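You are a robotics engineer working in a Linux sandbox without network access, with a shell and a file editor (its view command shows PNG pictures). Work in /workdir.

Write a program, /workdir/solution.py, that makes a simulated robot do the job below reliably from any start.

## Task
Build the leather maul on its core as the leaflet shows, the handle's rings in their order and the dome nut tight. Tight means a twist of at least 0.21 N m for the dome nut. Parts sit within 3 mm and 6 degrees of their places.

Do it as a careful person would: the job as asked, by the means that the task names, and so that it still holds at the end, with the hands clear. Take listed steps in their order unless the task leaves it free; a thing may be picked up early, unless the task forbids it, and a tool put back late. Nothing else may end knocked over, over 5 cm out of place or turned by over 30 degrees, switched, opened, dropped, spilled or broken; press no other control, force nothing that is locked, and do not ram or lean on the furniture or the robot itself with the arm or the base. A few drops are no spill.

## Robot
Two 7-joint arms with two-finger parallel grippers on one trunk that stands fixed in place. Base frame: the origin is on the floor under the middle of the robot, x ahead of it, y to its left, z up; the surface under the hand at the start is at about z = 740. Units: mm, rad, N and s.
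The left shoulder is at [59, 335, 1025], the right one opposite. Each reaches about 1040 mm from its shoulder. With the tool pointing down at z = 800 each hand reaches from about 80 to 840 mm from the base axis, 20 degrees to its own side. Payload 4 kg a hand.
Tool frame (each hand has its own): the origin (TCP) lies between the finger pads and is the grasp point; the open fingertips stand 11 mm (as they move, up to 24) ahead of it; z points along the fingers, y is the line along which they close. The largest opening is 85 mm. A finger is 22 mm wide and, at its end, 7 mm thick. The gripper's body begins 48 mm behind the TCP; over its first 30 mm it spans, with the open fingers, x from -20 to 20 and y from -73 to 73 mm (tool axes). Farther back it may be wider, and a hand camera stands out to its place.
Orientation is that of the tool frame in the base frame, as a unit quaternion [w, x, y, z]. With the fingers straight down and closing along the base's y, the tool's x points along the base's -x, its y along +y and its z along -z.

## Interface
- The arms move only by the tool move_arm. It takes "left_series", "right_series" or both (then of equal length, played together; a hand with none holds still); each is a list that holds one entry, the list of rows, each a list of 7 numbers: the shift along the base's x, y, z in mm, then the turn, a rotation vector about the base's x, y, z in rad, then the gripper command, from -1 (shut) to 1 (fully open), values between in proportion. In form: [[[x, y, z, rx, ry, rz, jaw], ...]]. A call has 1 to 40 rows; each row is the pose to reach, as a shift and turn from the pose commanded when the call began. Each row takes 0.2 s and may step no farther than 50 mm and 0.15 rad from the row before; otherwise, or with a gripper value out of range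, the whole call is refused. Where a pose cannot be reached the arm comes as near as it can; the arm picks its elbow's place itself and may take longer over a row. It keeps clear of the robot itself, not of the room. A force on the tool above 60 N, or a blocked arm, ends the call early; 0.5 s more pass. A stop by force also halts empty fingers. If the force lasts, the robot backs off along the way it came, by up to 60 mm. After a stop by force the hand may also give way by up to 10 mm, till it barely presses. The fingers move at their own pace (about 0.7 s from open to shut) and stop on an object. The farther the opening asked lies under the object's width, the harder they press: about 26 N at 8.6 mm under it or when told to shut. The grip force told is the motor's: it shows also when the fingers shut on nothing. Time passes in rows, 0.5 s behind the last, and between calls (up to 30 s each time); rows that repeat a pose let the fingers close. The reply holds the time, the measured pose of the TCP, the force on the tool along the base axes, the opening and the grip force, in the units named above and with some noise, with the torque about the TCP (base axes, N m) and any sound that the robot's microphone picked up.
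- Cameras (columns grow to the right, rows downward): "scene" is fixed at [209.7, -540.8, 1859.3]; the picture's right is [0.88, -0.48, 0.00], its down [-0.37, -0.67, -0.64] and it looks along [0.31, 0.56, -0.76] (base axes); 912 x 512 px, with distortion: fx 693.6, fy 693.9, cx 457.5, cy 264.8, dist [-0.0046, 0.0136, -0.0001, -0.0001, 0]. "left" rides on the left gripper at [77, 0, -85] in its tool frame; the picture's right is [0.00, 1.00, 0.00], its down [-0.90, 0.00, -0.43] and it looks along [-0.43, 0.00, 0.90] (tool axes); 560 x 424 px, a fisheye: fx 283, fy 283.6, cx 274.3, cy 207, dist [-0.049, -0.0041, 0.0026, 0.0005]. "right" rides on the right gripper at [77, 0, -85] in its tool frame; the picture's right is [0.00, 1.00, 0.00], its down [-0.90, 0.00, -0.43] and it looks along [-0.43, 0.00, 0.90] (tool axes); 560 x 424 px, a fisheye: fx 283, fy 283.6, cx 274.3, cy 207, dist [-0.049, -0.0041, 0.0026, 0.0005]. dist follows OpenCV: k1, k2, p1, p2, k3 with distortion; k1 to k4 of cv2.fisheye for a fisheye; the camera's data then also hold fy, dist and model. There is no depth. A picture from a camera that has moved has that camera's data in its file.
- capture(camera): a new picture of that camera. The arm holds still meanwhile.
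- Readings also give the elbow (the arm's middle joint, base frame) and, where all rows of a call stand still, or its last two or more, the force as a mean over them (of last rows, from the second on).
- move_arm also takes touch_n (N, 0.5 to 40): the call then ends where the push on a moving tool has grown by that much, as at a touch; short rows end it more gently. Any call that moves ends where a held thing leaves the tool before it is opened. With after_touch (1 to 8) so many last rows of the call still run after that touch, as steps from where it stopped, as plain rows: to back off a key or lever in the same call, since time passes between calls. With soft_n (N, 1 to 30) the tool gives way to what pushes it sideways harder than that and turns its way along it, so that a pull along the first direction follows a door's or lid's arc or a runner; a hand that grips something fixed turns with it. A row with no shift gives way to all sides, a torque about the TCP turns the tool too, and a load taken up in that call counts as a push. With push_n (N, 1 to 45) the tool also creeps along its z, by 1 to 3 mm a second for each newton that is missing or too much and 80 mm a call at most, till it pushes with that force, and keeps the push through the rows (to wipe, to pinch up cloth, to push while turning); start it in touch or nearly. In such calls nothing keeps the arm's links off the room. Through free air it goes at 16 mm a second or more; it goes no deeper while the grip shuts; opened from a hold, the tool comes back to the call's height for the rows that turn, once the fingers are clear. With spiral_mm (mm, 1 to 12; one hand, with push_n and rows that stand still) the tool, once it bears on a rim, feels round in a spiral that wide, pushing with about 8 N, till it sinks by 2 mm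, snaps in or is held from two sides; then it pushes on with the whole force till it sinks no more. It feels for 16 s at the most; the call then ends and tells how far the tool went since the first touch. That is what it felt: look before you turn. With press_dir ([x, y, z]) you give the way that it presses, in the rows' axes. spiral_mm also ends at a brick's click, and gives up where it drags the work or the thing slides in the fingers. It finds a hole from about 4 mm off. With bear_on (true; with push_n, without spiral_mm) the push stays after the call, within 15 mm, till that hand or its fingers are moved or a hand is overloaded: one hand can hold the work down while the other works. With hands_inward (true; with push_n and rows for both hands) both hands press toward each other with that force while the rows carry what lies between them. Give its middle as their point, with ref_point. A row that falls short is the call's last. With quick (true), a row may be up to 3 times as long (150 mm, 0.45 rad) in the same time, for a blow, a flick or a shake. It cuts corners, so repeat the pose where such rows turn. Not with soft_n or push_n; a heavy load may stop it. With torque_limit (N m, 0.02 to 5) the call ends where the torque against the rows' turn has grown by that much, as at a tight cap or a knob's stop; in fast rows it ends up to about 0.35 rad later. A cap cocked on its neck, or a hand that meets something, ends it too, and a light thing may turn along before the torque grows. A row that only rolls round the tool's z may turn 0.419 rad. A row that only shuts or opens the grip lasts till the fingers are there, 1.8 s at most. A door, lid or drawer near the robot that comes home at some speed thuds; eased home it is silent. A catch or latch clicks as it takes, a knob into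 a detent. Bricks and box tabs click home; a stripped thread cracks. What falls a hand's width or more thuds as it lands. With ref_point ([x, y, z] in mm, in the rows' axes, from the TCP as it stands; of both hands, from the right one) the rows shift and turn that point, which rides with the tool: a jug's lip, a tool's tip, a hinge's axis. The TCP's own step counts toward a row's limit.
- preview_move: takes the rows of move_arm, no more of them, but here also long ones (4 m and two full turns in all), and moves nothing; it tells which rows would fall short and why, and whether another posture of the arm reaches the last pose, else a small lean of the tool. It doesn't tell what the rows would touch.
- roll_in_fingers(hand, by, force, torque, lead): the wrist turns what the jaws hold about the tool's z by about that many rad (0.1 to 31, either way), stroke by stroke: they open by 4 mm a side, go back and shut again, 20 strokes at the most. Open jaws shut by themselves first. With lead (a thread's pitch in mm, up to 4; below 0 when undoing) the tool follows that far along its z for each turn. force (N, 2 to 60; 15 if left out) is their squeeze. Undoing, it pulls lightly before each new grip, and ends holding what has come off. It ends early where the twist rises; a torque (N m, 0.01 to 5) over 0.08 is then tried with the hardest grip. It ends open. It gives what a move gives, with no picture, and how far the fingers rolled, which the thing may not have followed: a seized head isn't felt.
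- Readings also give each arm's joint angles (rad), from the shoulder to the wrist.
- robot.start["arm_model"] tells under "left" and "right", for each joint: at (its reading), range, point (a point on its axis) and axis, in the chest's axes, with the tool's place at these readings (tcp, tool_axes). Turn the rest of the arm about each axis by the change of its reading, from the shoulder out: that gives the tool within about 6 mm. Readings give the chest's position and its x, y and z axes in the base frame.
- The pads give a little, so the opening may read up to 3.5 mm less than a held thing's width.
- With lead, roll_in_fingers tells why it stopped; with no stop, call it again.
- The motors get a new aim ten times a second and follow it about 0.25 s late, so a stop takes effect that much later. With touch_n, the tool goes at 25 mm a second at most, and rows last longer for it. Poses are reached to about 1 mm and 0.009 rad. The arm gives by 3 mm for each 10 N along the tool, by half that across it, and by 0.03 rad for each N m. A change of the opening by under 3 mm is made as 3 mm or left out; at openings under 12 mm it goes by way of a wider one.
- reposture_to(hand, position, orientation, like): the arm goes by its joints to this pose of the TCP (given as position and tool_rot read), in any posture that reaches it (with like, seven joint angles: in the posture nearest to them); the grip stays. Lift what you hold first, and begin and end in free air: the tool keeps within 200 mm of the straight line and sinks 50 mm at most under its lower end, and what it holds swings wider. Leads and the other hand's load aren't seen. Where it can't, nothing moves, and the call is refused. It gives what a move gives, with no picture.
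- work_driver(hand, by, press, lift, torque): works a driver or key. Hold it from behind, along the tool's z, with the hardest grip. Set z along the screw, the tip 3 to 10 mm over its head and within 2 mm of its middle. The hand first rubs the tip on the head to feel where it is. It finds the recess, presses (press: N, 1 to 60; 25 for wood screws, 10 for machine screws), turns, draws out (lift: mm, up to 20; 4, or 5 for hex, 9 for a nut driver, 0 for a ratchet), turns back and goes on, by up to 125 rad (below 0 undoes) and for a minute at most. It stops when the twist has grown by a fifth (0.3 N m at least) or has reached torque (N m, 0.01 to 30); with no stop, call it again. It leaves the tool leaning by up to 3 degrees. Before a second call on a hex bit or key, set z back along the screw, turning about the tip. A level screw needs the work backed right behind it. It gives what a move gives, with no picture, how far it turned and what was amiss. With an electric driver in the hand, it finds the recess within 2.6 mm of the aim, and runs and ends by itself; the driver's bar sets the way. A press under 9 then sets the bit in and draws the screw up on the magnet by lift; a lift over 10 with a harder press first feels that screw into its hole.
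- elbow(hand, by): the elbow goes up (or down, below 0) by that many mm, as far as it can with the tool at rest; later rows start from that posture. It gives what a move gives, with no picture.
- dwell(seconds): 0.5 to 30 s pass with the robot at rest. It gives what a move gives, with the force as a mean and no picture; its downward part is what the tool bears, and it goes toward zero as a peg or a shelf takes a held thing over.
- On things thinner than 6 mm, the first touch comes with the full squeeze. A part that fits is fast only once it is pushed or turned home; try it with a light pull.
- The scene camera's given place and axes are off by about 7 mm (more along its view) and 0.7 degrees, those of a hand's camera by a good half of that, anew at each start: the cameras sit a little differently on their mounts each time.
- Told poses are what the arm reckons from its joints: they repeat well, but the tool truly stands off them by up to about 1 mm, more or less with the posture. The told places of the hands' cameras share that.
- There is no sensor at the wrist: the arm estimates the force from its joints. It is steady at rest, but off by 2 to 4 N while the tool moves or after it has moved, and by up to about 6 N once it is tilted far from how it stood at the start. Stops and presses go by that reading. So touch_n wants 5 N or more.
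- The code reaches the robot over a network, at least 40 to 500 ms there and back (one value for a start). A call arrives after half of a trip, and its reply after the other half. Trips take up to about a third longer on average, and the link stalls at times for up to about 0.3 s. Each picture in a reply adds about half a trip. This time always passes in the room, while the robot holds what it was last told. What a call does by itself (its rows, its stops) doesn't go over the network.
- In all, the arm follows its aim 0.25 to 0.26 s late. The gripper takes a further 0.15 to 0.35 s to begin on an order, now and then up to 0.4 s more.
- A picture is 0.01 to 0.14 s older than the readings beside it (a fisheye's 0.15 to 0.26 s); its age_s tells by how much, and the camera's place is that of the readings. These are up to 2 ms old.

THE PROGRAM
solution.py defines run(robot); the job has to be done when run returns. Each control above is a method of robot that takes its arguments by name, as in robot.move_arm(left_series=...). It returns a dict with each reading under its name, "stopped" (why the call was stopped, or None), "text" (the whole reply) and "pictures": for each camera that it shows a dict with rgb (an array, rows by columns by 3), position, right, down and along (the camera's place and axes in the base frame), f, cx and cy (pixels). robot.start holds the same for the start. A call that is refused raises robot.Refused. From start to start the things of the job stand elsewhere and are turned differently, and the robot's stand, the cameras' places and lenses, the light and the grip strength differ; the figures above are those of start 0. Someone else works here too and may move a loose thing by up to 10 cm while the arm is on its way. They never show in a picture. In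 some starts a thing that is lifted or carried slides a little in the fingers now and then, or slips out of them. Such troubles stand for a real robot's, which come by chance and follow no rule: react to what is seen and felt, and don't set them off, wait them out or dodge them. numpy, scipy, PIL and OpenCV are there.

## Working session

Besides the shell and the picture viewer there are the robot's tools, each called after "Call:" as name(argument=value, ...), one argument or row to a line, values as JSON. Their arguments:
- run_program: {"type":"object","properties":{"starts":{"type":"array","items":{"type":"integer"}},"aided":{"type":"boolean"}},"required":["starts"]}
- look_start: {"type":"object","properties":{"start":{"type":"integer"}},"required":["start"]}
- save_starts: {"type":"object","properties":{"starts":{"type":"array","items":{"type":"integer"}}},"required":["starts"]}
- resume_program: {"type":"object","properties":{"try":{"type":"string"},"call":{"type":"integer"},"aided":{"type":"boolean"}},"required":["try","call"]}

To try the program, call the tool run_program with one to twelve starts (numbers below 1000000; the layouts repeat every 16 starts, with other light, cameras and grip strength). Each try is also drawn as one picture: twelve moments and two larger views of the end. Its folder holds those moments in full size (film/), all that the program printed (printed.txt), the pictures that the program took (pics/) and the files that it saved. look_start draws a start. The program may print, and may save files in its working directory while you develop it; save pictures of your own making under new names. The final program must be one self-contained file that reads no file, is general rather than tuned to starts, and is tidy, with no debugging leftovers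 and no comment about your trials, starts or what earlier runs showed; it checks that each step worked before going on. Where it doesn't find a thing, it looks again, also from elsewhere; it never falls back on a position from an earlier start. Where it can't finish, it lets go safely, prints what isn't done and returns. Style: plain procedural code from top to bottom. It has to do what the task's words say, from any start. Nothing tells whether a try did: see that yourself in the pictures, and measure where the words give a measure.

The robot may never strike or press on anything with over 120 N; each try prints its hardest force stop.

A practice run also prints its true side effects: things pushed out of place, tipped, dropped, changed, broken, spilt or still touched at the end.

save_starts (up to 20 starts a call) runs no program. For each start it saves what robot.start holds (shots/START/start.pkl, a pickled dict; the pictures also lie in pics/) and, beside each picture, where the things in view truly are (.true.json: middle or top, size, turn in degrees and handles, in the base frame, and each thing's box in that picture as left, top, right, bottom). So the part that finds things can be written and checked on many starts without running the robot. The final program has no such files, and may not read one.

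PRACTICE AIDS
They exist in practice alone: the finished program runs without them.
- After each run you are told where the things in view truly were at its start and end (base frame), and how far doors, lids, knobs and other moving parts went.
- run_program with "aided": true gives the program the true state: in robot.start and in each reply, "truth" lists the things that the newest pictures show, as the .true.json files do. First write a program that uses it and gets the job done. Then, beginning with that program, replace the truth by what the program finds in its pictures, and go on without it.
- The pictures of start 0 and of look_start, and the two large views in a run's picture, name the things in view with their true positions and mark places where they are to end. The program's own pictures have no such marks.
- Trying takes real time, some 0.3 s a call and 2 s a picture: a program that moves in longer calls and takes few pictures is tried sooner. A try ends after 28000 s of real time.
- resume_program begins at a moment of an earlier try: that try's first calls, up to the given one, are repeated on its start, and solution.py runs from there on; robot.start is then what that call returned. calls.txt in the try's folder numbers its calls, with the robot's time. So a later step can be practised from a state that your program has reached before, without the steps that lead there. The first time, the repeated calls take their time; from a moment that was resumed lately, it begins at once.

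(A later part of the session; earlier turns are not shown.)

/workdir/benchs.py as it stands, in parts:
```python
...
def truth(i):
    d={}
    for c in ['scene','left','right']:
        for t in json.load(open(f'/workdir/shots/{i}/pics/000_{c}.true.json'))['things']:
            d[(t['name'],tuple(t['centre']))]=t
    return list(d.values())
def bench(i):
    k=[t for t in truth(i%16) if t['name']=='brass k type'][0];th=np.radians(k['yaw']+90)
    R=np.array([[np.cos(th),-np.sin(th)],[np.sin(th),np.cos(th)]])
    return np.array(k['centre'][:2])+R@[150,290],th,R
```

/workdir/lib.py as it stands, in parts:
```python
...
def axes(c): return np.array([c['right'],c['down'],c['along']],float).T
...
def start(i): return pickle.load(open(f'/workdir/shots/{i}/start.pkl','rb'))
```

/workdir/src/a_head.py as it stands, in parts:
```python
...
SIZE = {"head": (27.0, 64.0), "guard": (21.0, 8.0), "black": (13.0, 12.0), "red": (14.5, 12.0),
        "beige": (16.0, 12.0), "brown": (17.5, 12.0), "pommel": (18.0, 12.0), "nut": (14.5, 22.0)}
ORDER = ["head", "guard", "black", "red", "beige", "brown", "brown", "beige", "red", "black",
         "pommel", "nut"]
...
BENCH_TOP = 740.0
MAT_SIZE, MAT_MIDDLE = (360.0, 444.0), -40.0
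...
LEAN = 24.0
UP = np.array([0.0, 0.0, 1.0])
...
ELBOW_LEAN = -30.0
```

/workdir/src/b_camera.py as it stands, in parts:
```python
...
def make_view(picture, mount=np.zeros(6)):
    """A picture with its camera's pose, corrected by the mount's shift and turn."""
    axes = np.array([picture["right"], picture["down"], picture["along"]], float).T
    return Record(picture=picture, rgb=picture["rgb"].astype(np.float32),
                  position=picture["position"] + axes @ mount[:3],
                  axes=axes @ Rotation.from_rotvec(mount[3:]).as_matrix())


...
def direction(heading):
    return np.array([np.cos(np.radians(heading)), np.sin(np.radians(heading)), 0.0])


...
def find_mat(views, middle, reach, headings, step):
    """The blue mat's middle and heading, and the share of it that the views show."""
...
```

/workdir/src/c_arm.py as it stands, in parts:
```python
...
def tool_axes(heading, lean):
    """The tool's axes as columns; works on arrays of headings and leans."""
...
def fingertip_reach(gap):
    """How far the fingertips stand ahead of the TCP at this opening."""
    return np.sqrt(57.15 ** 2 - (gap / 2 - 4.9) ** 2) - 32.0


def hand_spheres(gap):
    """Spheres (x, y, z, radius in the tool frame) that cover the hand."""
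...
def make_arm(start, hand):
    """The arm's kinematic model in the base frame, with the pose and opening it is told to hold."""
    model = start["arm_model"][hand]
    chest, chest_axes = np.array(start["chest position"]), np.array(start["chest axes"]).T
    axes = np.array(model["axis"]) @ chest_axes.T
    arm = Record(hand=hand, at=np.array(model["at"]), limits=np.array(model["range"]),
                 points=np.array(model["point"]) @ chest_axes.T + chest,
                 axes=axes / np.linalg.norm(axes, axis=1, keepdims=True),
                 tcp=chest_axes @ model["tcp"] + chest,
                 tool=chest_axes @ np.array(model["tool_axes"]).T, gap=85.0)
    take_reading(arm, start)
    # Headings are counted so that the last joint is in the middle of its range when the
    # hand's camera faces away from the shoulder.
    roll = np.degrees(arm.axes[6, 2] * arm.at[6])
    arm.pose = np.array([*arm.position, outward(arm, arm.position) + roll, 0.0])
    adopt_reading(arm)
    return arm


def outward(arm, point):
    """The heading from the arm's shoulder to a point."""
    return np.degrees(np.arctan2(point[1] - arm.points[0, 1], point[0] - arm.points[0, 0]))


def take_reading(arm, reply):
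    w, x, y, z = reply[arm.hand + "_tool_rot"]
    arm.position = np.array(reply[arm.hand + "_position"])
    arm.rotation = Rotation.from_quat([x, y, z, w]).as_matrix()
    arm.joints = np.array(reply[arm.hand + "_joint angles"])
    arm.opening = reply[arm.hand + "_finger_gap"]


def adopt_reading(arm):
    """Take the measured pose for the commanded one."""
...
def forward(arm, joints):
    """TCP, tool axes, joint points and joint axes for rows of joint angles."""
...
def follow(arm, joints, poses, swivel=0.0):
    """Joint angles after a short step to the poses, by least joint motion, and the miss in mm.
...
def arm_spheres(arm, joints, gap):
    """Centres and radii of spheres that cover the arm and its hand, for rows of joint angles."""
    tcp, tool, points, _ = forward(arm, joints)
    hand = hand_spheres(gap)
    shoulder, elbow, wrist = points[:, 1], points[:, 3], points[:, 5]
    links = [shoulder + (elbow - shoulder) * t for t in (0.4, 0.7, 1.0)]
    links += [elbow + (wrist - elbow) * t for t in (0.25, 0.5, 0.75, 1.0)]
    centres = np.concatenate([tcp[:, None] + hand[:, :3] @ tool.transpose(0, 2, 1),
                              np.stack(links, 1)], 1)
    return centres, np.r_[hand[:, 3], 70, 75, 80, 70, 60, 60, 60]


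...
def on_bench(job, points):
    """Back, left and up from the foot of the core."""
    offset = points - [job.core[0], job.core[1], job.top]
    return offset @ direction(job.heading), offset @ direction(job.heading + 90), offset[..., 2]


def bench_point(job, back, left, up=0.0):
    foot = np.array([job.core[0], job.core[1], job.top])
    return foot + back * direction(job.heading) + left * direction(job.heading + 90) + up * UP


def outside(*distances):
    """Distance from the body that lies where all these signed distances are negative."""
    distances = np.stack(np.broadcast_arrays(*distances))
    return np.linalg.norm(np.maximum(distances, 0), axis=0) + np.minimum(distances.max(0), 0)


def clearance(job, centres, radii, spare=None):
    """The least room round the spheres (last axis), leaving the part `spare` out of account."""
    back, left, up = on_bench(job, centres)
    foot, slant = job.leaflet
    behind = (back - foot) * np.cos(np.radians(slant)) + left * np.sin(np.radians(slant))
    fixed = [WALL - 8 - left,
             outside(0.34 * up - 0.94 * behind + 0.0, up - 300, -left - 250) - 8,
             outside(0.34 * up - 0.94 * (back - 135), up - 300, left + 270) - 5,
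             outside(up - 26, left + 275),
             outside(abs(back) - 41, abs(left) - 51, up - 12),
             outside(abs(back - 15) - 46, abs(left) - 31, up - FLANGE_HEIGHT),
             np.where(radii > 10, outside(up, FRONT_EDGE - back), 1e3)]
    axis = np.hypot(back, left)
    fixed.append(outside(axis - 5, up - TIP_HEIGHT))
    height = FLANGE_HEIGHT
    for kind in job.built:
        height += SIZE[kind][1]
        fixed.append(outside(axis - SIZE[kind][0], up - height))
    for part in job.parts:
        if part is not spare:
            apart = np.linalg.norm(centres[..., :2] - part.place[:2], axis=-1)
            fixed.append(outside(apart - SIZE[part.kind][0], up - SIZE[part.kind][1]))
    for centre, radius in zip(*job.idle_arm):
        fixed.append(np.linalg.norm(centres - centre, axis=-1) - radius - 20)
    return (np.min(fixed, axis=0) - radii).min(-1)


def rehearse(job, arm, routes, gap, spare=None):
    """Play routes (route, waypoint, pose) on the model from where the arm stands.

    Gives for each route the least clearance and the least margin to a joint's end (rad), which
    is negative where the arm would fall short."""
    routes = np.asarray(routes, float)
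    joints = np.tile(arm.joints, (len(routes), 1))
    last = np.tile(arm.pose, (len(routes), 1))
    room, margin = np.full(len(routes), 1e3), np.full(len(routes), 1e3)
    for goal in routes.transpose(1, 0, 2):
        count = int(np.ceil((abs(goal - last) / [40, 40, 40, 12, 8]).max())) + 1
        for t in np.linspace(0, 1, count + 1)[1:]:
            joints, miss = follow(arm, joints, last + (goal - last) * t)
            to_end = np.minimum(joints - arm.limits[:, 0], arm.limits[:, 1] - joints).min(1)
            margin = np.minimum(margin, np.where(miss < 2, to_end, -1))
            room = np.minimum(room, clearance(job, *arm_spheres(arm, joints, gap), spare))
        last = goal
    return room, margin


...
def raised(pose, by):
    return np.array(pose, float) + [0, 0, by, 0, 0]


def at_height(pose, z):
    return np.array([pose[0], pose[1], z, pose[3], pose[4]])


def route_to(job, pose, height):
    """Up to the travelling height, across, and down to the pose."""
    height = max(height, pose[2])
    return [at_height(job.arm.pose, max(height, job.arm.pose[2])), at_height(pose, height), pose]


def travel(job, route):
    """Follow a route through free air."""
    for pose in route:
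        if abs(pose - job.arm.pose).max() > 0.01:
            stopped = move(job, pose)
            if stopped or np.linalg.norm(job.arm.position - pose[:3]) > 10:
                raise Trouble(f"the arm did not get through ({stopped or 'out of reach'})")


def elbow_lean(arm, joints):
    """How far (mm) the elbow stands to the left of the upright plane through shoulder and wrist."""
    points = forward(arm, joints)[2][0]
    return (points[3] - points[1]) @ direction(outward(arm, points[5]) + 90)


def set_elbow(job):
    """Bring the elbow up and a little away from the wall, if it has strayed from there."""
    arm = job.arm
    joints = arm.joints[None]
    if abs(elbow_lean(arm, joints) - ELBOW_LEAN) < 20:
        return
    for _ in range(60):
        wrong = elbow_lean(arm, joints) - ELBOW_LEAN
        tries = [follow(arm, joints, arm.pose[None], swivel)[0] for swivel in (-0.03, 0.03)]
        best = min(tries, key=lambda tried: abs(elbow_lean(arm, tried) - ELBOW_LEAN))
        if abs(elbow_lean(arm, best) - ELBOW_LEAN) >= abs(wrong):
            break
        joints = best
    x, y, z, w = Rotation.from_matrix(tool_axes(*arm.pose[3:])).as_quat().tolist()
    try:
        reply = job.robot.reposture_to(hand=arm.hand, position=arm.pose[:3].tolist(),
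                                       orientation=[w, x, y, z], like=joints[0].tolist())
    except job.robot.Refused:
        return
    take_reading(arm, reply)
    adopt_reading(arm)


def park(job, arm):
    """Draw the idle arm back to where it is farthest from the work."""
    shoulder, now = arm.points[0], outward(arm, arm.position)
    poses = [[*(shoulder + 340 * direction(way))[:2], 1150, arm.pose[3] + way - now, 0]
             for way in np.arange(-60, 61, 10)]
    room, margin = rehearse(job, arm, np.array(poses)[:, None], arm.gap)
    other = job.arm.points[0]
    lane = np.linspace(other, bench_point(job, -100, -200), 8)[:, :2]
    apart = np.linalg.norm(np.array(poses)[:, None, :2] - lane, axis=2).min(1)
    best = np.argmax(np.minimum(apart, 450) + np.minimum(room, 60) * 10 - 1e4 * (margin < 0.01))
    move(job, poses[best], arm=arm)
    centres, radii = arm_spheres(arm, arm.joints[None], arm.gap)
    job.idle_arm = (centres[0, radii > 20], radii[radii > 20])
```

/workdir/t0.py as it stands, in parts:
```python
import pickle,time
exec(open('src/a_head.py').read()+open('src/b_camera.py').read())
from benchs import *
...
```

```bash
cd /workdir && python - <<'E'
s=open('src/c_arm.py').read()
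a=s.index('def elbow_lean');b=s.index('def park')
new='''def elbow_lean(arm, joints):
    """How far (mm) the elbow stands to the left of the upright plane through shoulder and wrist."""
    points = forward(arm, joints[None])[2][0]
    return (points[3] - points[1]) @ direction(outward(arm, points[5]) + 90)


def upright_posture(arm, pose):
    """Joint angles for a pose, with the elbow up and a little away from the wall."""
    way, hand_sign = outward(arm, pose), arm.axes[0, 2]
    joints = np.array([[hand_sign * np.radians(way), 0.5, 0, 1.3, 0, 1.3,
                        hand_sign * np.radians(pose[3] - way)]])
    for _ in range(3):
        joints = follow(arm, joints, pose[None])[0]
    for _ in range(40):
        tries = [joints] + [follow(arm, joints, pose[None], swivel)[0] for swivel in (-0.04, 0.04)]
        best = np.argmin([abs(elbow_lean(arm, tried[0]) - ELBOW_LEAN) for tried in tries])
        if best == 0:
            break
        joints = tries[best]
    return joints[0]


def take_upright_posture(job, poses):
    """Go by the joints to the upright posture at whichever of these poses is safest to get to."""
    arm, choices = job.arm, []
    for pose in poses:
        joints = upright_posture(arm, pose)
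        room = clearance(job, *arm_spheres(arm, np.linspace(arm.joints, joints, 21), arm.gap))
        if room.min() > min(room[0] - 3, 10) and (abs(joints) < arm.limits[:, 1] - 0.05).all():
            choices.append((-np.minimum(room, 40).mean(), len(choices), pose, joints))
    for _, _, pose, joints in sorted(choices):
        x, y, z, w = Rotation.from_matrix(tool_axes(*pose[3:])).as_quat().tolist()
        try:
            reply = job.robot.reposture_to(hand=arm.hand, position=pose[:3].tolist(),
                                           orientation=[w, x, y, z], like=joints.tolist())
        except job.robot.Refused:
            continue
        take_reading(arm, reply)
        arm.pose = pose
        adopt_reading(arm)
        return


def unwind(job):
    """From any starting posture, get the hand over the bench's front with its camera outward."""
    arm = job.arm
    for share in (0.3, 1.0):
        poses = []
        for back in (-200, -140):
            for left in (0, 50, 100):
                point = bench_point(job, back, left, 370)
                heading = arm.pose[3] + share * (outward(arm, point) - arm.pose[3])
                poses.append(np.array([*point, heading, 0.0]))
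        take_upright_posture(job, poses)


'''
open('src/c_arm.py','w').write(s[:a]+new+s[b:])
s=open('src/c_arm.py').read()
s=s.replace('''             outside(0.34 * up - 0.94 * behind + 0.0, up - 300, -left - 250) - 8,
             outside(0.34 * up - 0.94 * (back - 135), up - 300, left + 270) - 5,''','''             outside(0.5 * up - 0.866 * behind, up - 270, -left - 270) - 5,
             outside(0.5 * up - 0.866 * (back - 135), up - 270, left + 270) - 5,''')
open('src/c_arm.py','w').write(s)
E
cat > t2.py <<'E'
from lib import *; from benchs import *
import time
exec(open('src/a_head.py').read()+open('src/b_camera.py').read()+open('src/c_arm.py').read())
class Rb:
    class Refused(Exception): pass
    def reposture_to(s,hand,position,orientation,like):
        a=job.arm
        c,r=arm_spheres(a,np.linspace(a.joints,like,21),85)
        room=clearance(job,c,r);tcp=forward(a,np.linspace(a.joints,like,21))[0]
        print('    ',np.array(position),np.array(like),'room',room[0].round(),room.min().round(),room[-1].round(),'dev',np.linalg.norm(tcp-np.linspace(tcp[0],tcp[-1],21),axis=1).max().round(),'miss',np.linalg.norm(tcp[-1]-position).round(1),'lean',round(elbow_lean(a,np.array(like))))
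        return {hand+'_position':position,hand+'_tool_rot':orientation,hand+'_joint angles':like,hand+'_finger_gap':85}
for i in list(range(32))+[47,63,79,95]:
    s=start(i);c,th,R=bench(i)
    job=Record(robot=Rb(),top=BENCH_TOP,built=[],parts=[],idle_arm=([],[]),leaflet=(200,0),core=c,heading=np.degrees(th))
    arms=sorted((make_arm(s,hand) for hand in ('left','right')),key=lambda a:np.linalg.norm(a.points[0,:2]-job.core))
    job.arm=arms[0];t=time.time()
    print(i,job.arm.joints);unwind(job)
print(time.time()-t)
E
python t2.py
```

```text
0 [-0.2   0.21 -0.34  1.44  0.07  1.51  3.  ]
     [ 438.  170. 1110.] [ 0.72  0.24  0.43  1.4  -0.1   1.53  2.02] room 49.0 49.0 104.0 dev 8.0 miss 0.0 lean -31
     [ 438.  170. 1110.] [ 0.72  0.24  0.43  1.4  -0.1   1.53  0.1 ] room 104.0 104.0 104.0 dev 0.0 miss 0.0 lean -31
1 [ 1.09  0.24  1.48  1.49 -0.24  1.62 -2.76]
     [ 388.  170. 1110.] [ 1.03  0.13  0.68  1.54 -0.08  1.5  -2.41] room 54.0 54.0 99.0 dev 16.0 miss 0.0 lean -31
     [ 388.  170. 1110.] [ 1.03  0.13  0.68  1.54 -0.08  1.5   0.1 ] room 99.0 99.0 99.0 dev 0.0 miss 0.0 lean -31
2 [-0.92 -0.08 -0.44  1.57 -0.03  1.65 -2.67]
     [ 388.  220. 1110.] [ 1.19  0.09  0.97  1.6  -0.07  1.5  -2.32] room 14.0 14.0 145.0 dev 31.0 miss 0.0 lean -30
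     [ 388.  220. 1110.] [ 1.19  0.09  0.97  1.6  -0.07  1.5   0.11] room 145.0 145.0 145.0 dev 0.0 miss 0.0 lean -30
3 [-0.21  0.13  0.46  1.59 -0.06  1.44 -2.47]
     [ 388.  320. 1110.] [ 1.12  0.02  1.14  1.64 -0.02  1.49 -2.17] room 20.0 20.0 202.0 dev 19.0 miss 0.0 lean -12
     [ 388.  320. 1110.] [ 1.12  0.02  1.14  1.64 -0.02  1.49  0.05] room 202.0 197.0 230.0 dev 0.0 miss 0.0 lean -12
4 [ 0.16  0.29  0.43  1.4  -0.12  1.47 -2.88]
     [ 388.  170. 1110.] [ 1.03  0.13  0.68  1.54 -0.08  1.5  -2.41] room 15.0 15.0 99.0 dev 21.0 miss 0.0 lean -31
     [ 388.  170. 1110.] [ 1.03  0.13  0.68  1.54 -0.08  1.5   0.1 ] room 99.0 99.0 99.0 dev 0.0 miss 0.0 lean -31
5 [ 0.13  0.27  0.43  1.37 -0.12  1.52 -2.85]
     [ 438.  170. 1110.] [ 0.72  0.23  0.43  1.4  -0.1   1.53 -2.37] room 2.0 2.0 104.0 dev 17.0 miss 0.0 lean -31
     [ 438.  170. 1110.] [ 0.72  0.23  0.43  1.4  -0.1   1.53  0.1 ] room 104.0 104.0 104.0 dev 0.0 miss 0.0 lean -31
6 [ 1.16  0.26  1.79  1.38 -0.26  1.81 -2.57]
     [ 498.  170. 1110.] [ 0.54  0.37  0.31  1.2  -0.11  1.58 -2.35] room 17.0 17.0 109.0 dev 27.0 miss 0.0 lean -30
     [ 438.  170. 1110.] [ 0.72  0.24  0.43  1.4  -0.1   1.53  0.1 ] room 109.0 104.0 104.0 dev 2.0 miss 0.0 lean -31
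7 [ 2.17 -0.45  1.64  1.51  0.46  1.59  2.63]
     [ 548.  220. 1110.] [ 0.38  0.46  0.29  1.06 -0.13  1.63  2.14] room -19.0 -19.0 155.0 dev 140.0 miss 0.0 lean -29
     [ 488.  220. 1110.] [ 0.48  0.31  0.34  1.29 -0.1   1.56  0.1 ] room 155.0 151.0 151.0 dev 2.0 miss 0.0 lean -29
8 [ 0.66 -0.09  0.52  1.52  0.05  1.71  3.  ]
     [ 438.  170. 1110.] [ 0.72  0.23  0.43  1.4  -0.1   1.53  2.02] room 45.0 45.0 104.0 dev 9.0 miss 0.0 lean -31
     [ 438.  170. 1110.] [ 0.72  0.23  0.43  1.4  -0.1   1.53  0.1 ] room 104.0 104.0 104.0 dev 0.0 miss 0.0 lean -31
9 [ 0.03  0.12  0.45  1.49 -0.05  1.54 -2.72]
     [ 398.  220. 1110.] [ 1.01  0.11  0.8   1.57 -0.08  1.5  -2.31] room 0.0 0.0 146.0 dev 20.0 miss 0.0 lean -30
     [ 338.  220. 1110.] [-0.8  -0.02 -1.12  1.66 -0.02  1.49  0.06] room 146.0 115.0 127.0 dev 9.0 miss 0.0 lean -13
10 [-0.17  0.18  0.54  1.43 -0.09  1.55 -2.44]
     [ 398.  320. 1110.] [ 1.09  0.07  1.16  1.62 -0.07  1.49 -2.11] room 10.0 10.0 162.0 dev 20.0 miss 0.0 lean -30
     [ 338.  320. 1110.] [-0.76 -0.09 -0.71  1.72 -0.06  1.5   0.1 ] room 162.0 159.0 230.0 dev 10.0 miss 0.0 lean -29
11 [-0.42  0.02  0.15  1.66 -0.    1.47 -2.57]
     [ 338.  320. 1110.] [-0.8  -0.09 -0.73  1.71 -0.06  1.5  -2.12] room 54.0 54.0 202.0 dev 13.0 miss 0.0 lean -31
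     [ 338.  320. 1110.] [-0.8  -0.09 -0.73  1.71 -0.06  1.5   0.11] room 202.0 197.0 230.0 dev 0.0 miss 0.0 lean -31
12 [ 0.9   0.17  1.13  1.56 -0.16  1.51 -2.9 ]
     [ 438.  170. 1110.] [ 0.72  0.23  0.43  1.4  -0.1   1.53 -2.38] room 65.0 65.0 104.0 dev 11.0 miss 0.0 lean -31
     [ 438.  170. 1110.] [ 0.72  0.23  0.43  1.4  -0.1   1.53  0.1 ] room 104.0 104.0 104.0 dev 0.0 miss 0.0 lean -31
13 [ 0.04  0.32  0.54  1.35 -0.16  1.51 -2.66]
     [ 438.  220. 1110.] [ 0.66  0.2   0.48  1.45 -0.09  1.52 -2.29] room -13.0 -13.0 148.0 dev 20.0 miss 0.0 lean -31
     [ 438.  220. 1110.] [ 0.66  0.2   0.48  1.45 -0.09  1.52  0.1 ] room 148.0 148.0 148.0 dev 0.0 miss 0.0 lean -31
14 [-0.29 -0.02  0.01  1.4  -0.    1.76 -2.85]
     [ 338.  170. 1110.] [ 1.01  0.01  0.5   1.65 -0.    1.49 -2.55] room -8.0 -8.0 73.0 dev 28.0 miss 0.0 lean -2
     [ 338.  170. 1110.] [ 1.01  0.01  0.5   1.65 -0.    1.49  0.01] room 73.0 73.0 73.0 dev 0.0 miss 0.0 lean -2
15 [ 0.25  0.2   0.85  1.45 -0.15  1.56 -2.55]
     [ 535.71 -224.58 1110.  ] [ 0.06  0.44 -0.28  1.1   0.12  1.61 -2.44] room 296.0 175.0 197.0 dev 25.0 miss 0.0 lean -29
     [ 535.71 -224.58 1110.  ] [ 0.06  0.44 -0.28  1.1   0.12  1.61 -0.09] room 197.0 197.0 201.0 dev 0.0 miss 0.0 lean -29
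16 [ 0.98  0.19  1.26  1.54 -0.18  1.54 -2.86]
     [ 438.  170. 1110.] [ 0.72  0.23  0.43  1.4  -0.1   1.53 -2.38] room 62.0 62.0 104.0 dev 12.0 miss 0.0 lean -31
     [ 438.  170. 1110.] [ 0.72  0.23  0.43  1.4  -0.1   1.53  0.1 ] room 104.0 104.0 104.0 dev 0.0 miss 0.0 lean -31
17 [ 0.14  0.1   0.23  1.46 -0.02  1.59 -3.05]
     [ 388.  170. 1110.] [ 1.03  0.13  0.68  1.54 -0.08  1.5  -2.41] room 57.0 57.0 99.0 dev 12.0 miss 0.0 lean -31
     [ 388.  170. 1110.] [ 1.03  0.13  0.68  1.54 -0.08  1.5   0.11] room 99.0 99.0 99.0 dev 0.0 miss 0.0 lean -31
18 [-0.54 -0.05 -0.14  1.44 -0.01  1.76 -2.74]
     [ 388.  220. 1110.] [ 1.19  0.09  0.97  1.6  -0.07  1.5  -2.32] room 20.0 20.0 145.0 dev 29.0 miss 0.0 lean -30
     [ 388.  220. 1110.] [ 1.19  0.09  0.97  1.6  -0.07  1.5   0.11] room 145.0 145.0 145.0 dev 0.0 miss 0.0 lean -30
19 [ 0.6   0.36  1.32  1.46 -0.35  1.59 -2.44]
     [ 388.  320. 1110.] [ 1.12  0.02  1.14  1.64 -0.02  1.49 -2.17] room 107.0 107.0 202.0 dev 8.0 miss 0.0 lean -11
     [ 388.  320. 1110.] [ 1.12  0.02  1.14  1.64 -0.02  1.49  0.05] room 202.0 197.0 230.0 dev 0.0 miss 0.0 lean -11
20 [ 0.96  0.24  1.25  1.55 -0.22  1.51 -2.86]
     [ 388.  170. 1110.] [ 1.03  0.13  0.68  1.54 -0.08  1.5  -2.41] room 75.0 75.0 99.0 dev 11.0 miss 0.0 lean -31
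     [ 388.  170. 1110.] [ 1.03  0.13  0.68  1.54 -0.08  1.5   0.1 ] room 99.0 99.0 99.0 dev 0.0 miss 0.0 lean -31
21 [-2.19 -0.3  -1.59  1.4  -0.3   1.73 -2.6 ]
     [ 438.  170. 1110.] [ 0.72  0.23  0.43  1.4  -0.1   1.53 -2.37] room 34.0 34.0 104.0 dev 83.0 miss 0.0 lean -31
     [ 438.  170. 1110.] [ 0.72  0.23  0.43  1.4  -0.1   1.53  0.1 ] room 104.0 104.0 104.0 dev 0.0 miss 0.0 lean -31
22 [ 1.09  0.37  1.63  1.49 -0.37  1.67 -2.63]
     [ 438.  170. 1110.] [ 0.72  0.23  0.43  1.4  -0.1   1.53 -2.38] room 63.0 63.0 104.0 dev 24.0 miss 0.0 lean -31
     [ 438.  170. 1110.] [ 0.72  0.23  0.43  1.4  -0.1   1.53  0.1 ] room 104.0 104.0 104.0 dev 0.0 miss 0.0 lean -31
23 [ 0.46  0.15  0.86  1.62 -0.12  1.42 -2.73]
     [ 488.  220. 1110.] [ 0.48  0.31  0.34  1.29 -0.1   1.56 -2.28] room 33.0 33.0 151.0 dev 16.0 miss 0.0 lean -29
     [ 488.  220. 1110.] [ 0.48  0.31  0.34  1.29 -0.1   1.56  0.1 ] room 151.0 151.0 151.0 dev 0.0 miss 0.0 lean -29
24 [ 0.55  0.37  1.11  1.39 -0.33  1.58 -2.61]
     [ 438.  170. 1110.] [ 0.72  0.23  0.43  1.4  -0.1   1.53 -2.38] room -3.0 -3.0 104.0 dev 19.0 miss 0.0 lean -31
     [ 438.  170. 1110.] [ 0.72  0.23  0.43  1.4  -0.1   1.53  0.1 ] room 104.0 104.0 104.0 dev 0.0 miss 0.0 lean -31
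25 [ 0.76  0.2   1.3   1.49 -0.19  1.59 -2.62]
     [ 398.  220. 1110.] [ 1.01  0.11  0.8   1.57 -0.08  1.5  -2.31] room 27.0 27.0 146.0 dev 17.0 miss 0.0 lean -30
     [ 338.  220. 1110.] [-0.8  -0.02 -1.12  1.66 -0.02  1.49  0.06] room 146.0 115.0 127.0 dev 9.0 miss 0.0 lean -13
26 [-0.14  0.25  0.61  1.39 -0.14  1.54 -2.41]
     [ 398.  320. 1110.] [ 1.09  0.07  1.16  1.62 -0.07  1.49 -2.11] room -0.0 -0.0 162.0 dev 23.0 miss 0.0 lean -30
     [ 338.  320. 1110.] [-0.8  -0.09 -0.73  1.71 -0.06  1.5   0.11] room 162.0 159.0 230.0 dev 10.0 miss 0.0 lean -31
27 [-0.23  0.    0.02  1.44  0.    1.7  -2.9 ]
     [ 338.  320. 1110.] [-0.77 -0.09 -0.7   1.72 -0.06  1.5  -2.12] room 153.0 153.0 202.0 dev 4.0 miss 0.0 lean -29
     [ 338.  320. 1110.] [-0.8  -0.09 -0.73  1.71 -0.06  1.5   0.11] room 202.0 197.0 230.0 dev 0.0 miss 0.0 lean -31
28 [ 0.08  0.04 -0.15  1.51  0.01  1.59  2.92]
     [ 438.  170. 1110.] [ 0.72  0.24  0.43  1.4  -0.1   1.53  2.02] room 68.0 68.0 104.0 dev 6.0 miss 0.0 lean -31
     [ 438.  170. 1110.] [ 0.72  0.24  0.43  1.4  -0.1   1.53  0.1 ] room 104.0 104.0 104.0 dev 0.0 miss 0.0 lean -31
29 [-0.3  -0.03 -0.01  1.52  0.    1.65 -2.85]
     [ 438.  220. 1110.] [ 0.66  0.2   0.48  1.45 -0.09  1.52 -2.29] room 41.0 41.0 148.0 dev 21.0 miss 0.0 lean -31
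     [ 438.  220. 1110.] [ 0.66  0.19  0.48  1.45 -0.09  1.52  0.1 ] room 148.0 148.0 148.0 dev 0.0 miss 0.0 lean -31
30 [ 0.72 -0.28  0.3   1.88  0.08  1.53  2.71]
     [ 338.  220. 1110.] [-0.8  -0.02 -1.12  1.66 -0.02  1.49  1.99] room -8.0 -8.0 77.0 dev 8.0 miss 0.0 lean -13
     [ 338.  170. 1110.] [ 0.98  0.    0.47  1.65 -0.    1.49  0.01] room 77.0 66.0 73.0 dev 6.0 miss 0.0 lean -2
31 [ 0.13  0.16  0.65  1.56 -0.1   1.45 -2.61]
     [ 535.71 -224.58 1110.  ] [ 0.06  0.44 -0.28  1.1   0.12  1.61 -2.44] room 290.0 174.0 197.0 dev 25.0 miss 0.0 lean -29
     [ 535.71 -224.58 1110.  ] [ 0.06  0.44 -0.28  1.1   0.12  1.61 -0.09] room 197.0 197.0 201.0 dev 0.0 miss 0.0 lean -29
47 [ 0.1   0.4   0.84  1.32 -0.29  1.55 -2.43]
     [ 535.71 -224.58 1110.  ] [ 0.06  0.44 -0.28  1.1   0.12  1.61 -2.44] room 246.0 149.0 197.0 dev 28.0 miss 0.0 lean -29
     [ 535.71 -224.58 1110.  ] [ 0.06  0.44 -0.28  1.1   0.12  1.61 -0.09] room 197.0 197.0 201.0 dev 0.0 miss 0.0 lean -29
63 [-0.48 -0.06 -0.08  1.44 -0.01  1.76 -2.74]
     [ 535.71 -224.58 1110.  ] [ 0.06  0.44 -0.28  1.1   0.12  1.61 -2.44] room 357.0 197.0 197.0 dev 39.0 miss 0.0 lean -29
     [ 535.71 -224.58 1110.  ] [ 0.06  0.44 -0.28  1.1   0.12  1.61 -0.09] room 197.0 197.0 201.0 dev 0.0 miss 0.0 lean -29
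79 [ 0.03  0.12  0.61  1.39 -0.07  1.66 -2.57]
     [ 535.71 -224.58 1110.  ] [ 0.06  0.44 -0.28  1.1   0.12  1.61 -2.44] room 347.0 186.0 197.0 dev 32.0 miss 0.0 lean -29
     [ 535.71 -224.58 1110.  ] [ 0.06  0.44 -0.28  1.1   0.12  1.61 -0.09] room 197.0 197.0 201.0 dev 0.0 miss 0.0 lean -29
95 [ 0.47  0.24  1.1   1.52 -0.22  1.51 -2.52]
     [ 535.71 -224.58 1110.  ] [ 0.06  0.44 -0.28  1.1   0.12  1.61 -2.44] room 280.0 169.0 197.0 dev 24.0 miss 0.0 lean -29
     [ 535.71 -224.58 1110.  ] [ 0.06  0.44 -0.28  1.1   0.12  1.61 -0.09] room 197.0 197.0 201.0 dev 0.0 miss 0.0 lean -29
0.5021169185638428
```

```bash
cd /workdir && python - <<'E'
s=open('src/c_arm.py').read()
s=s.replace("for back in (-200, -140):","for back in (-140, -80):")
s=s.replace('''tool=chest_axes @ np.array(model["tool_axes"]).T, gap=85.0)''','''tool=chest_axes @ np.array(model["tool_axes"]).T, gap=85.0, load=np.zeros((0, 4)))''')
s=s.replace("    hand = hand_spheres(gap)\n","    hand = np.vstack([hand_spheres(gap), arm.load])\n")
a=s.index('def route_to');b=s.index('def travel')
s=s[:a]+'''def find_route(job, goal, then=None, gap=None, spare=None):
    """The shortest clear route (up, across, down) to a pose, or None.

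    With `then`, the arm must also be able to go on straight from there to that pose."""
    arm = job.arm
    lifts = (0, 70, 150, 240)
    routes = np.array([[raised(arm.pose, up), raised(goal, down), goal]
                       for up in lifts for down in lifts])
    gap = arm.gap if gap is None else gap
    room_now = clearance(job, *arm_spheres(arm, arm.joints[None], gap))[0]
    room, margin, joints = rehearse(job, arm, arm.pose, arm.joints, routes, gap)
    good = (room > min(10, room_now - 2)) & (margin > 0.03)
    if then is not None and good.any():
        onward = np.tile(then, (len(routes), 1, 1))
        tight, margin, _ = rehearse(job, arm, goal, joints, onward, gap, spare)
        good &= (tight > 2) & (margin > 0.03)
    length = np.linalg.norm(np.diff(routes[..., :3], axis=1, prepend=np.tile(
        arm.pose[:3], (len(routes), 1, 1))), axis=2).sum(1)
    cost = length - 12 * np.minimum(room, 30)
    return routes[np.where(good, cost, np.inf).argmin()] if good.any() else None


'''+s[b:]
s=s.replace('''def rehearse(job, arm, routes, gap, spare=None):
    """Play routes (route, waypoint, pose) on the model from where the arm stands.

    Gives for each route the least clearance and the least margin to a joint's end (rad), which
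    is negative where the arm would fall short."""
    routes = np.asarray(routes, float)
    joints = np.tile(arm.joints, (len(routes), 1))
    last = np.tile(arm.pose, (len(routes), 1))
''','''def rehearse(job, arm, pose, joints, routes, gap, spare=None):
    """Play routes (route, waypoint, pose) on the model, from a pose and its joint angles.

    Gives for each route the least clearance, the least margin to a joint's end (rad; negative
    where the arm would fall short) and the last joint angles."""
    joints = np.broadcast_to(joints, (len(routes), 7))
    last = np.broadcast_to(pose, (len(routes), 5))
''').replace("    return room, margin\n","    return room, margin, joints\n")
s=s.replace("count = int(np.ceil((abs(goal - last) / [40, 40, 40, 12, 8]).max())) + 1","count = int(np.ceil((abs(goal - last) / [25, 25, 25, 10, 8]).max())) + 1")
s=s.replace("room, margin = rehearse(job, arm, np.array(poses)[:, None], arm.gap)","room, margin, _ = rehearse(job, arm, arm.pose, arm.joints, np.array(poses)[:, None], arm.gap)")
s=s.replace('''def at_height(pose, z):
    return np.array([pose[0], pose[1], z, pose[3], pose[4]])


''','')
open('src/c_arm.py','w').write(s)
E
cat > src/e_plan.py <<'E'


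# ---------------------------------------------------------------- planning a grasp

def grasp_pose(job, kind, place, heading, lean):
    """The pose in which the pads close on the widest place of a part that stands on the bench."""
    behind = np.interp(lean, [0, LEAN, 50], [11, 5, 3])
    corner = np.array([*place[:2], job.top + GRIP_HEIGHT.get(kind, 1.5)]) - behind * direction(heading)
    tcp = corner - tool_axes(heading, lean) @ [-11, 0, fingertip_reach(2 * SIZE[kind][0])]
    return np.array([*tcp, heading, lean])


def open_gap(kind):
    return 2 * SIZE[kind][0] + 16


def hand_room(job, poses, gap, spare=None):
    """The least room round the hand on the last stretch down to each of the poses."""
    hand = hand_spheres(gap)
    centres = poses[:, None, :3] + hand[:, :3] @ tool_axes(poses[:, 3], poses[:, 4]).transpose(0, 2, 1)
    return np.min([clearance(job, centres + up * UP, hand[:, 3], spare)
                   for up in np.linspace(0, HOVER, 7)], axis=0)


def plan_grasp(job, part, leans):
    """A grasp pose with one of these leans and the route to the hover over it, or None."""
    way, gap = outward(job.arm, part.place), open_gap(part.kind)
    for lean in leans:
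        turns = np.arange(-160, 161, 10)
        poses = np.array([grasp_pose(job, part.kind, part.place, way + turn, lean) for turn in turns])
        room = hand_room(job, poses, gap, part)
        wrists = poses[:, :3] - WRIST_TO_TCP * tool_axes(poses[:, 3], lean)[..., 2]
        span = np.linalg.norm(wrists - job.arm.points[1], axis=1)
        stretch = np.maximum(abs(span - 500) - 160, 0)
        merit = np.minimum(room, 14) - abs(turns) / 20 - stretch / 8
        for index in np.argsort(-merit):
            if room[index] > 2 and stretch[index] < 75:
                route = find_route(job, raised(poses[index], HOVER), poses[index], gap, part)
                if route is not None:
                    return poses[index], route
    return None
E
cat >> src/a_head.py <<'E'
GRIP_HEIGHT = {"head": 43.0}
HOVER = 60.0
WRIST_TO_TCP = 310.0
E
cat > t3.py <<'E'
from lib import *; from benchs import *
import time,sys
exec(''.join(open(f'src/{f}.py').read() for f in ('a_head','b_camera','c_arm','e_plan')))
def kind_of(n):
    for k in SIZE:
        if k in n: return k
def true_parts(i):
    d={}
    for j in range(i%16,96,16):
        try:
            for t in truth(j):
                k=kind_of(t['name'])
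                if k: d[(k,round(t['centre'][0]/5),round(t['centre'][1]/5))]=Record(kind=k,place=np.array(t['centre'],float))
        except FileNotFoundError: pass
    return list(d.values())
def mkjob(i):
    s=start(i);c,th,R=bench(i)
    job=Record(top=BENCH_TOP,built=[],parts=true_parts(i),idle_arm=([],[]),leaflet=(200,0),core=c,heading=np.degrees(th))
    job.arm=a=sorted((make_arm(s,hand) for hand in ('left','right')),key=lambda a:np.linalg.norm(a.points[0,:2]-job.core))[0]
    p=bench_point(job,0,0,300);a.pose=np.array([*p,outward(a,p),24]);a.joints=upright_posture(a,a.pose)
    return job
if __name__=='__main__':
  for i in range(16):
    job=mkjob(i);print(i,len(job.parts),job.core)
    for k in ORDER:
        c=[p for p in job.parts if p.kind==k]
        if not c: print('   missing',k);job.built.append(k);continue
        p=c[0];t=time.time();b,l,_=on_bench(job,p.place);job.leaflet=(max(b+SIZE[k][0]+15,160),0)
        r=plan_grasp(job,p,[0] if k=='nut' else [24])
        if r is None:
            r=plan_grasp(job,p,[0,12,36,48]);print('   ',k,round(b),round(l),'needs relocation',r and r[0],round(time.time()-t,1))
        elif time.time()-t>1: print('   slow',k,round(time.time()-t,1),r[0])
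        job.parts.remove(p) if False else None
        job.parts=[q for q in job.parts if q is not p];job.built.append(k)
E
time python t3.py
```

```text
0 12 [638. 170.]
    black 94 30 needs relocation [732.   200.   766.07  -0.96   0.  ] 0.2
    pommel 73 -53 needs relocation [711.   117.   765.13 -18.12   0.  ] 0.1
1 12 [588. 170.]
2 12 [588. 220.]
    nut 68 -30 needs relocation None 0.1
3 12 [588. 320.]
4 12 [588. 170.]
5 12 [638. 170.]
    black 77 -21 needs relocation None 0.0
    nut 123 -145 needs relocation [758.76  25.54 767.59 -13.52  12.  ] 0.1
6 12 [638. 170.]
    nut 143 59 needs relocation [778.7  228.92 767.59   2.03  12.  ] 1.0
7 12 [688. 220.]
8 12 [638. 170.]
    black 96 27 needs relocation [734.   197.   766.07 -11.17   0.  ] 0.2
9 12 [538. 220.]
10 13 [538. 320.]
11 12 [538. 320.]
    black 82 -10 needs relocation None 0.2
12 12 [638. 170.]
13 12 [638. 220.]
14 12 [538. 170.]
15 12 [ 677.13 -366.01]
real	0m33.797s
user	0m33.605s
sys	0m0.136s
```

```bash
cd /workdir && cat > t4.py <<'E'
from t3 import *
i=int(sys.argv[1]);job=mkjob(i);job.built=ORDER[:9];job.parts=[]
L=[24,0,12,-10,-20,36,48]
print(i,job.core)
for b in [200,170,140,120,100,85,70,50,25,0,-25,-50,-75,-100,-150,-200,-235]:
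    row=''
    for l in [280,250,200,150,100,75,50,25,0,-25,-50,-75,-100,-150,-200,-250]:
        if np.hypot(b,l)<68: row+='   .';continue
        p=Record(kind='black',place=bench_point(job,b,l,6));job.parts=[p];job.leaflet=(max(b+28,160),0)
        r=plan_grasp(job,p,L);row+='   X' if r is None else '%4d'%r[0][4]
    print('%5d'%b,row,flush=True)
E
(python t4.py 7 > o7.txt; python t4.py 0 > o0.txt) & (python t4.py 11 > o11.txt; python t4.py 15 > o15.txt) ; wait; cat o7.txt o0.txt o11.txt o15.txt
```

```text
7 [688. 220.]
  200    X  36  24  24  24  24  24  24  24  24  24  24  24  36  36   X
  170    X  36  24  24  24  24  24  24  24  24  24  24  24  24  24   X
  140   48  36  24  24  24  24  24  24  24  24  24  24  24  24  24   X
  120    X  24  24  24  24  24  24  24  24  24  24  24  24  24  24  36
  100  -20  24  24  24  24  24  24  24  12  12  24  24  24  24  24  36
   85  -20  24  24  24  24  24  24   0   X   0  12  24  24  24  24  24
   70  -20  24  24  24  24  24   0   X   X   X   X  24  24  24  24  24
   50  -20  24  24  24  24  24   X   .   .   .   X  24  24  24  24  24
   25  -20  24  24  24  24  24   .   .   .   .   .  24  24  24  24  24
    0  -20  24  24  24  24  24   .   .   .   .   .  24  24  24  24  24
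  -25  -20  24  24  24  24  24   .   .   .   .   .  24  24  24  24  24
  -50  -20  24  24  24  24  24  24   .   .   .  24  24  24  24  24  24
  -75  -20  24  24  24  24  24  24  24  24  24  24  24  24  24  24  24
 -100  -20  24  24  24  24  24  24  24  24  24  24  24  24  24  24  24
 -150  -20  24  24  24  24  24  24  24  24  24  24  24  24  24  24  24
 -200  -20  24  24  24  24  24  24  24  24  24  24  24  24  24  24  24
 -235  -20  24  24  24  24  24  24  24  24  24  24  24  24  24  24  24
0 [638. 170.]
  200   48  24  24  24  24  24  24  24  24  24  24  24  24  24  24   X
  170   48  24  24  24  24  24  24  24  24  24  24  24  24  24  24   X
  140   48  24  24  24  24  24  24  24  24  24  24  24  24  24  24   X
  120  -20  24  24  24  24  24  24  24  24  24  24  24  24  24  24  24
  100  -20  24  24  24  24  24  24  24  24  24  24  24  24  24  24  24
   85  -20  24  24  24  24  24  24   0 -10   0   0  24  24  24  24  24
   70  -20  24  24  24  24  24 -10 -10   X   X   0  24  24  24  24  24
   50  -20  24  24  24  24  24  36   .   .   .   X  24  24  24  24  24
   25  -20  24  24  24  24  24   .   .   .   .   .  24  24  24  24  24
    0  -20  24  24  24  24  24   .   .   .   .   .  24  24  24  24  24
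  -25  -20  24  24  24  24  24   .   .   .   .   .  24  24  24  24  24
  -50  -20  24  24  24  24  24  24   .   .   .  24  24  24  24  24  24
  -75  -20  24  24  24  24  24  24  24  24  24  24  24  24  24  24  24
 -100  -20  24  24  24  24  24  24  24  24  24  24  24  24  24  24  24
 -150  -20  24  24  24  24  24  24  24  24  24  24  24  24  24  24  24
 -200  -20  24  24  24  24  24  24  24  24  24  24  24  24  24  24  24
 -235  -20  24  24  24  24  24  24  24  24  24  24  24  24  24  24  24
11 [538. 320.]
  200   48  36  24  24  24  24  24  24  24  24  24  24  24  24  24   X
  170    X  36  24  24  24  24  24  24  24  24  24  24  24  24  24   X
  140    X  24  24  24  24  24  24  24  24  24  24  24  24  24  24   X
  120  -20  24  24  24  24  24  24  24  24  24  24  24  24  24  24  24
  100  -20  24  24  24  24  24  24  24  24  24  24  24  24  24  24  24
   85  -20  24  24  24  24  24  24  24  24  24  24  24  24  24  24  24
   70  -20  24  24  24  24  24  24  24   X  24  24  24  24  24  24  24
   50  -20  24  24  24  24  24   X   .   .   .  48  24  24  24  24  24
   25  -20  24  24  24  24  24   .   .   .   .   .  24  24  24  24  24
    0  -20  24  24  24  24  24   .   .   .   .   .  24  24  24  24  24
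  -25  -20  24  24  24  24  24   .   .   .   .   .  24  24  24  24  24
  -50  -20  24  24  24  24  24  24   .   .   .  24  24  24  24  24  24
  -75  -20  24  24  24  24  24  24  24  24  24  24  24  24  24  24  24
 -100  -20  24  24  24  24  24  24  24  24  24  24  24  24  24  24  24
 -150  -20  24  24  24  24  24  24  24  24  24  24  24  24  24  24  24
 -200  -20  24  24  24  24  24  24  24  24  24  24  24  24  24  24  24
 -235  -20  24  24  24  24  24  24  24  24  24  24  24  24  24  24  24
15 [ 677.13 -366.01]
  200    X  48  36  36  24  24  24  24  24  24  24  24  24  24  24   X
  170    X  36  36  24  24  24  24  24  24  24  24  24  24  24  24   X
  140    X  36  24  24  24  24  24  24  24  24  24  24  24  24  24   X
  120    X  36  24  24  24  24  24  24  24  24  24  24  24  24  24  24
  100   48  36  24  24  24  24  24  24  24  24  24  24  24  24  24  24
   85   48  24  24  24  24  24   0   0 -10  24  24  24  24  24  24  24
   70   48  24  24  24  24  24   X   X   X  24  24  24  24  24  24  24
   50   48  24  24  24  24   0   X   .   .   .  48  24  24  24  24  24
   25   48  24  24  24  24   0   .   .   .   .   .  24  24  24  24  24
    0   48  24  24  24  24 -10   .   .   .   .   .  24  24  24  24  24
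  -25   48  24  24  24  24  24   .   .   .   .   .  24  24  24  24  24
  -50   48  24  24  24  24  24  24   .   .   .  24  24  24  24  24  24
  -75  -20  24  24  24  24  24  24  24  24  24  24  24  24  24  24  24
 -100  -20  24  24  24  24  24  24  24  24  24  24  24  24  24  24  24
 -150  -20  24  24  24  24  24  24  24  24  24  24  24  24  24  24  24
 -200  -20  24  24  24  24  24  24  24  24  24  24  24  24  24  24  24
 -235  -20  24  24  24  24  24  24  24  24  24  24  24  24  24  24  24
```

```bash
cd /workdir && cat > src/survey_dev.py <<'E'
import pickle
np.set_printoptions(precision=2,suppress=True,linewidth=200)
LOG=[]
def kind_of(n):
    for k in SIZE:
        if k in n: return k
def snap(job,tag):
    r=job.robot.capture(camera=job.arm.hand)
    LOG.append(dict(tag=tag,picture=r['pictures'][job.arm.hand],truth=r.get('truth'),position=job.arm.position,rotation=job.arm.rotation,pose=job.arm.pose,joints=job.arm.joints,gap=job.arm.gap))
def run(robot):
    job=Record(robot=robot,top=BENCH_TOP,built=[],parts=[],idle_arm=([],[]),leaflet=(170,0))
    vs=[make_view(p) for p in robot.start['pictures'].values()]
    p,h,sh=find_mat(vs,(500,0),700,np.arange(-90,90,3),8)
    p,h,sh=find_mat(vs,p,30,h+np.arange(-4,4.1,.5),3)
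    job.core=(p-MAT_MIDDLE*direction(h))[:2];job.heading=h
    arms=sorted((make_arm(robot.start,hand) for hand in ('left','right')),key=lambda a:np.linalg.norm(a.points[0,:2]-job.core))
    job.arm=arms[0]
    park(job,arms[1]);print('parked',arms[1].pose,arms[1].position,arms[1].joints)
    unwind(job);print('unwound',job.arm.pose,job.arm.joints,elbow_lean(job.arm,job.arm.joints))
    for back,left,up,turn,lean in [(-150,110,290,0,24),(-150,-110,290,-25,24),(20,-110,280,0,24),(20,110,280,25,24),(0,0,265,90,0),(0,0,265,0,0),(0,0,265,-90,0),(-30,-30,255,0,24),(-30,30,255,0,24),(0,0,255,0,24)]:
        q=bench_point(job,back,left,up);pose=np.array([*q,outward(job.arm,q)+turn,lean])
        route=find_route(job,pose)
        if route is not None:
            travel(job,route)
            snap(job,'survey')
        print(pose,route is not None,job.arm.position-pose[:3],job.arm.joints,'elbow',round(elbow_lean(job.arm,job.arm.joints)))
    T={}
    for e in LOG:
        for t in e['truth']:
            T[(t['name'],round(t['centre'][0]/5),round(t['centre'][1]/5))]=t
    job.parts=[Record(kind=kind_of(t['name']),place=np.array(t['centre'],float)) for t in T.values() if kind_of(t['name'])]
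    print(len(job.parts))
    home=job.arm.pose
    for part in job.parts:
        job.leaflet=(max(on_bench(job,part.place)[0]+SIZE[part.kind][0]+15,160),0)
        r=plan_grasp(job,part,[0,12,24,36] if part.kind=='nut' else [24,0,12,-10,36])
        if r is None: print('none',part);continue
        job.arm.gap=open_gap(part.kind)
        travel(job,r[1]);snap(job,'hover '+part.kind)
        print(part.kind,r[0],job.arm.position-job.arm.pose[:3],job.arm.joints,'elbow',round(elbow_lean(job.arm,job.arm.joints)))
        if abs(elbow_lean(job.arm,job.arm.joints)-ELBOW_LEAN)>30:
            travel(job,find_route(job,home));take_upright_posture(job,[raised(home,30)])
    pickle.dump(dict(log=LOG,core=job.core,heading=h,hand=job.arm.hand,start=robot.start['pictures']),open('log.pkl','wb'))
E
cat src/a_head.py src/b_camera.py src/c_arm.py src/e_plan.py src/survey_dev.py > solution.py
```

```text
(no output)
```

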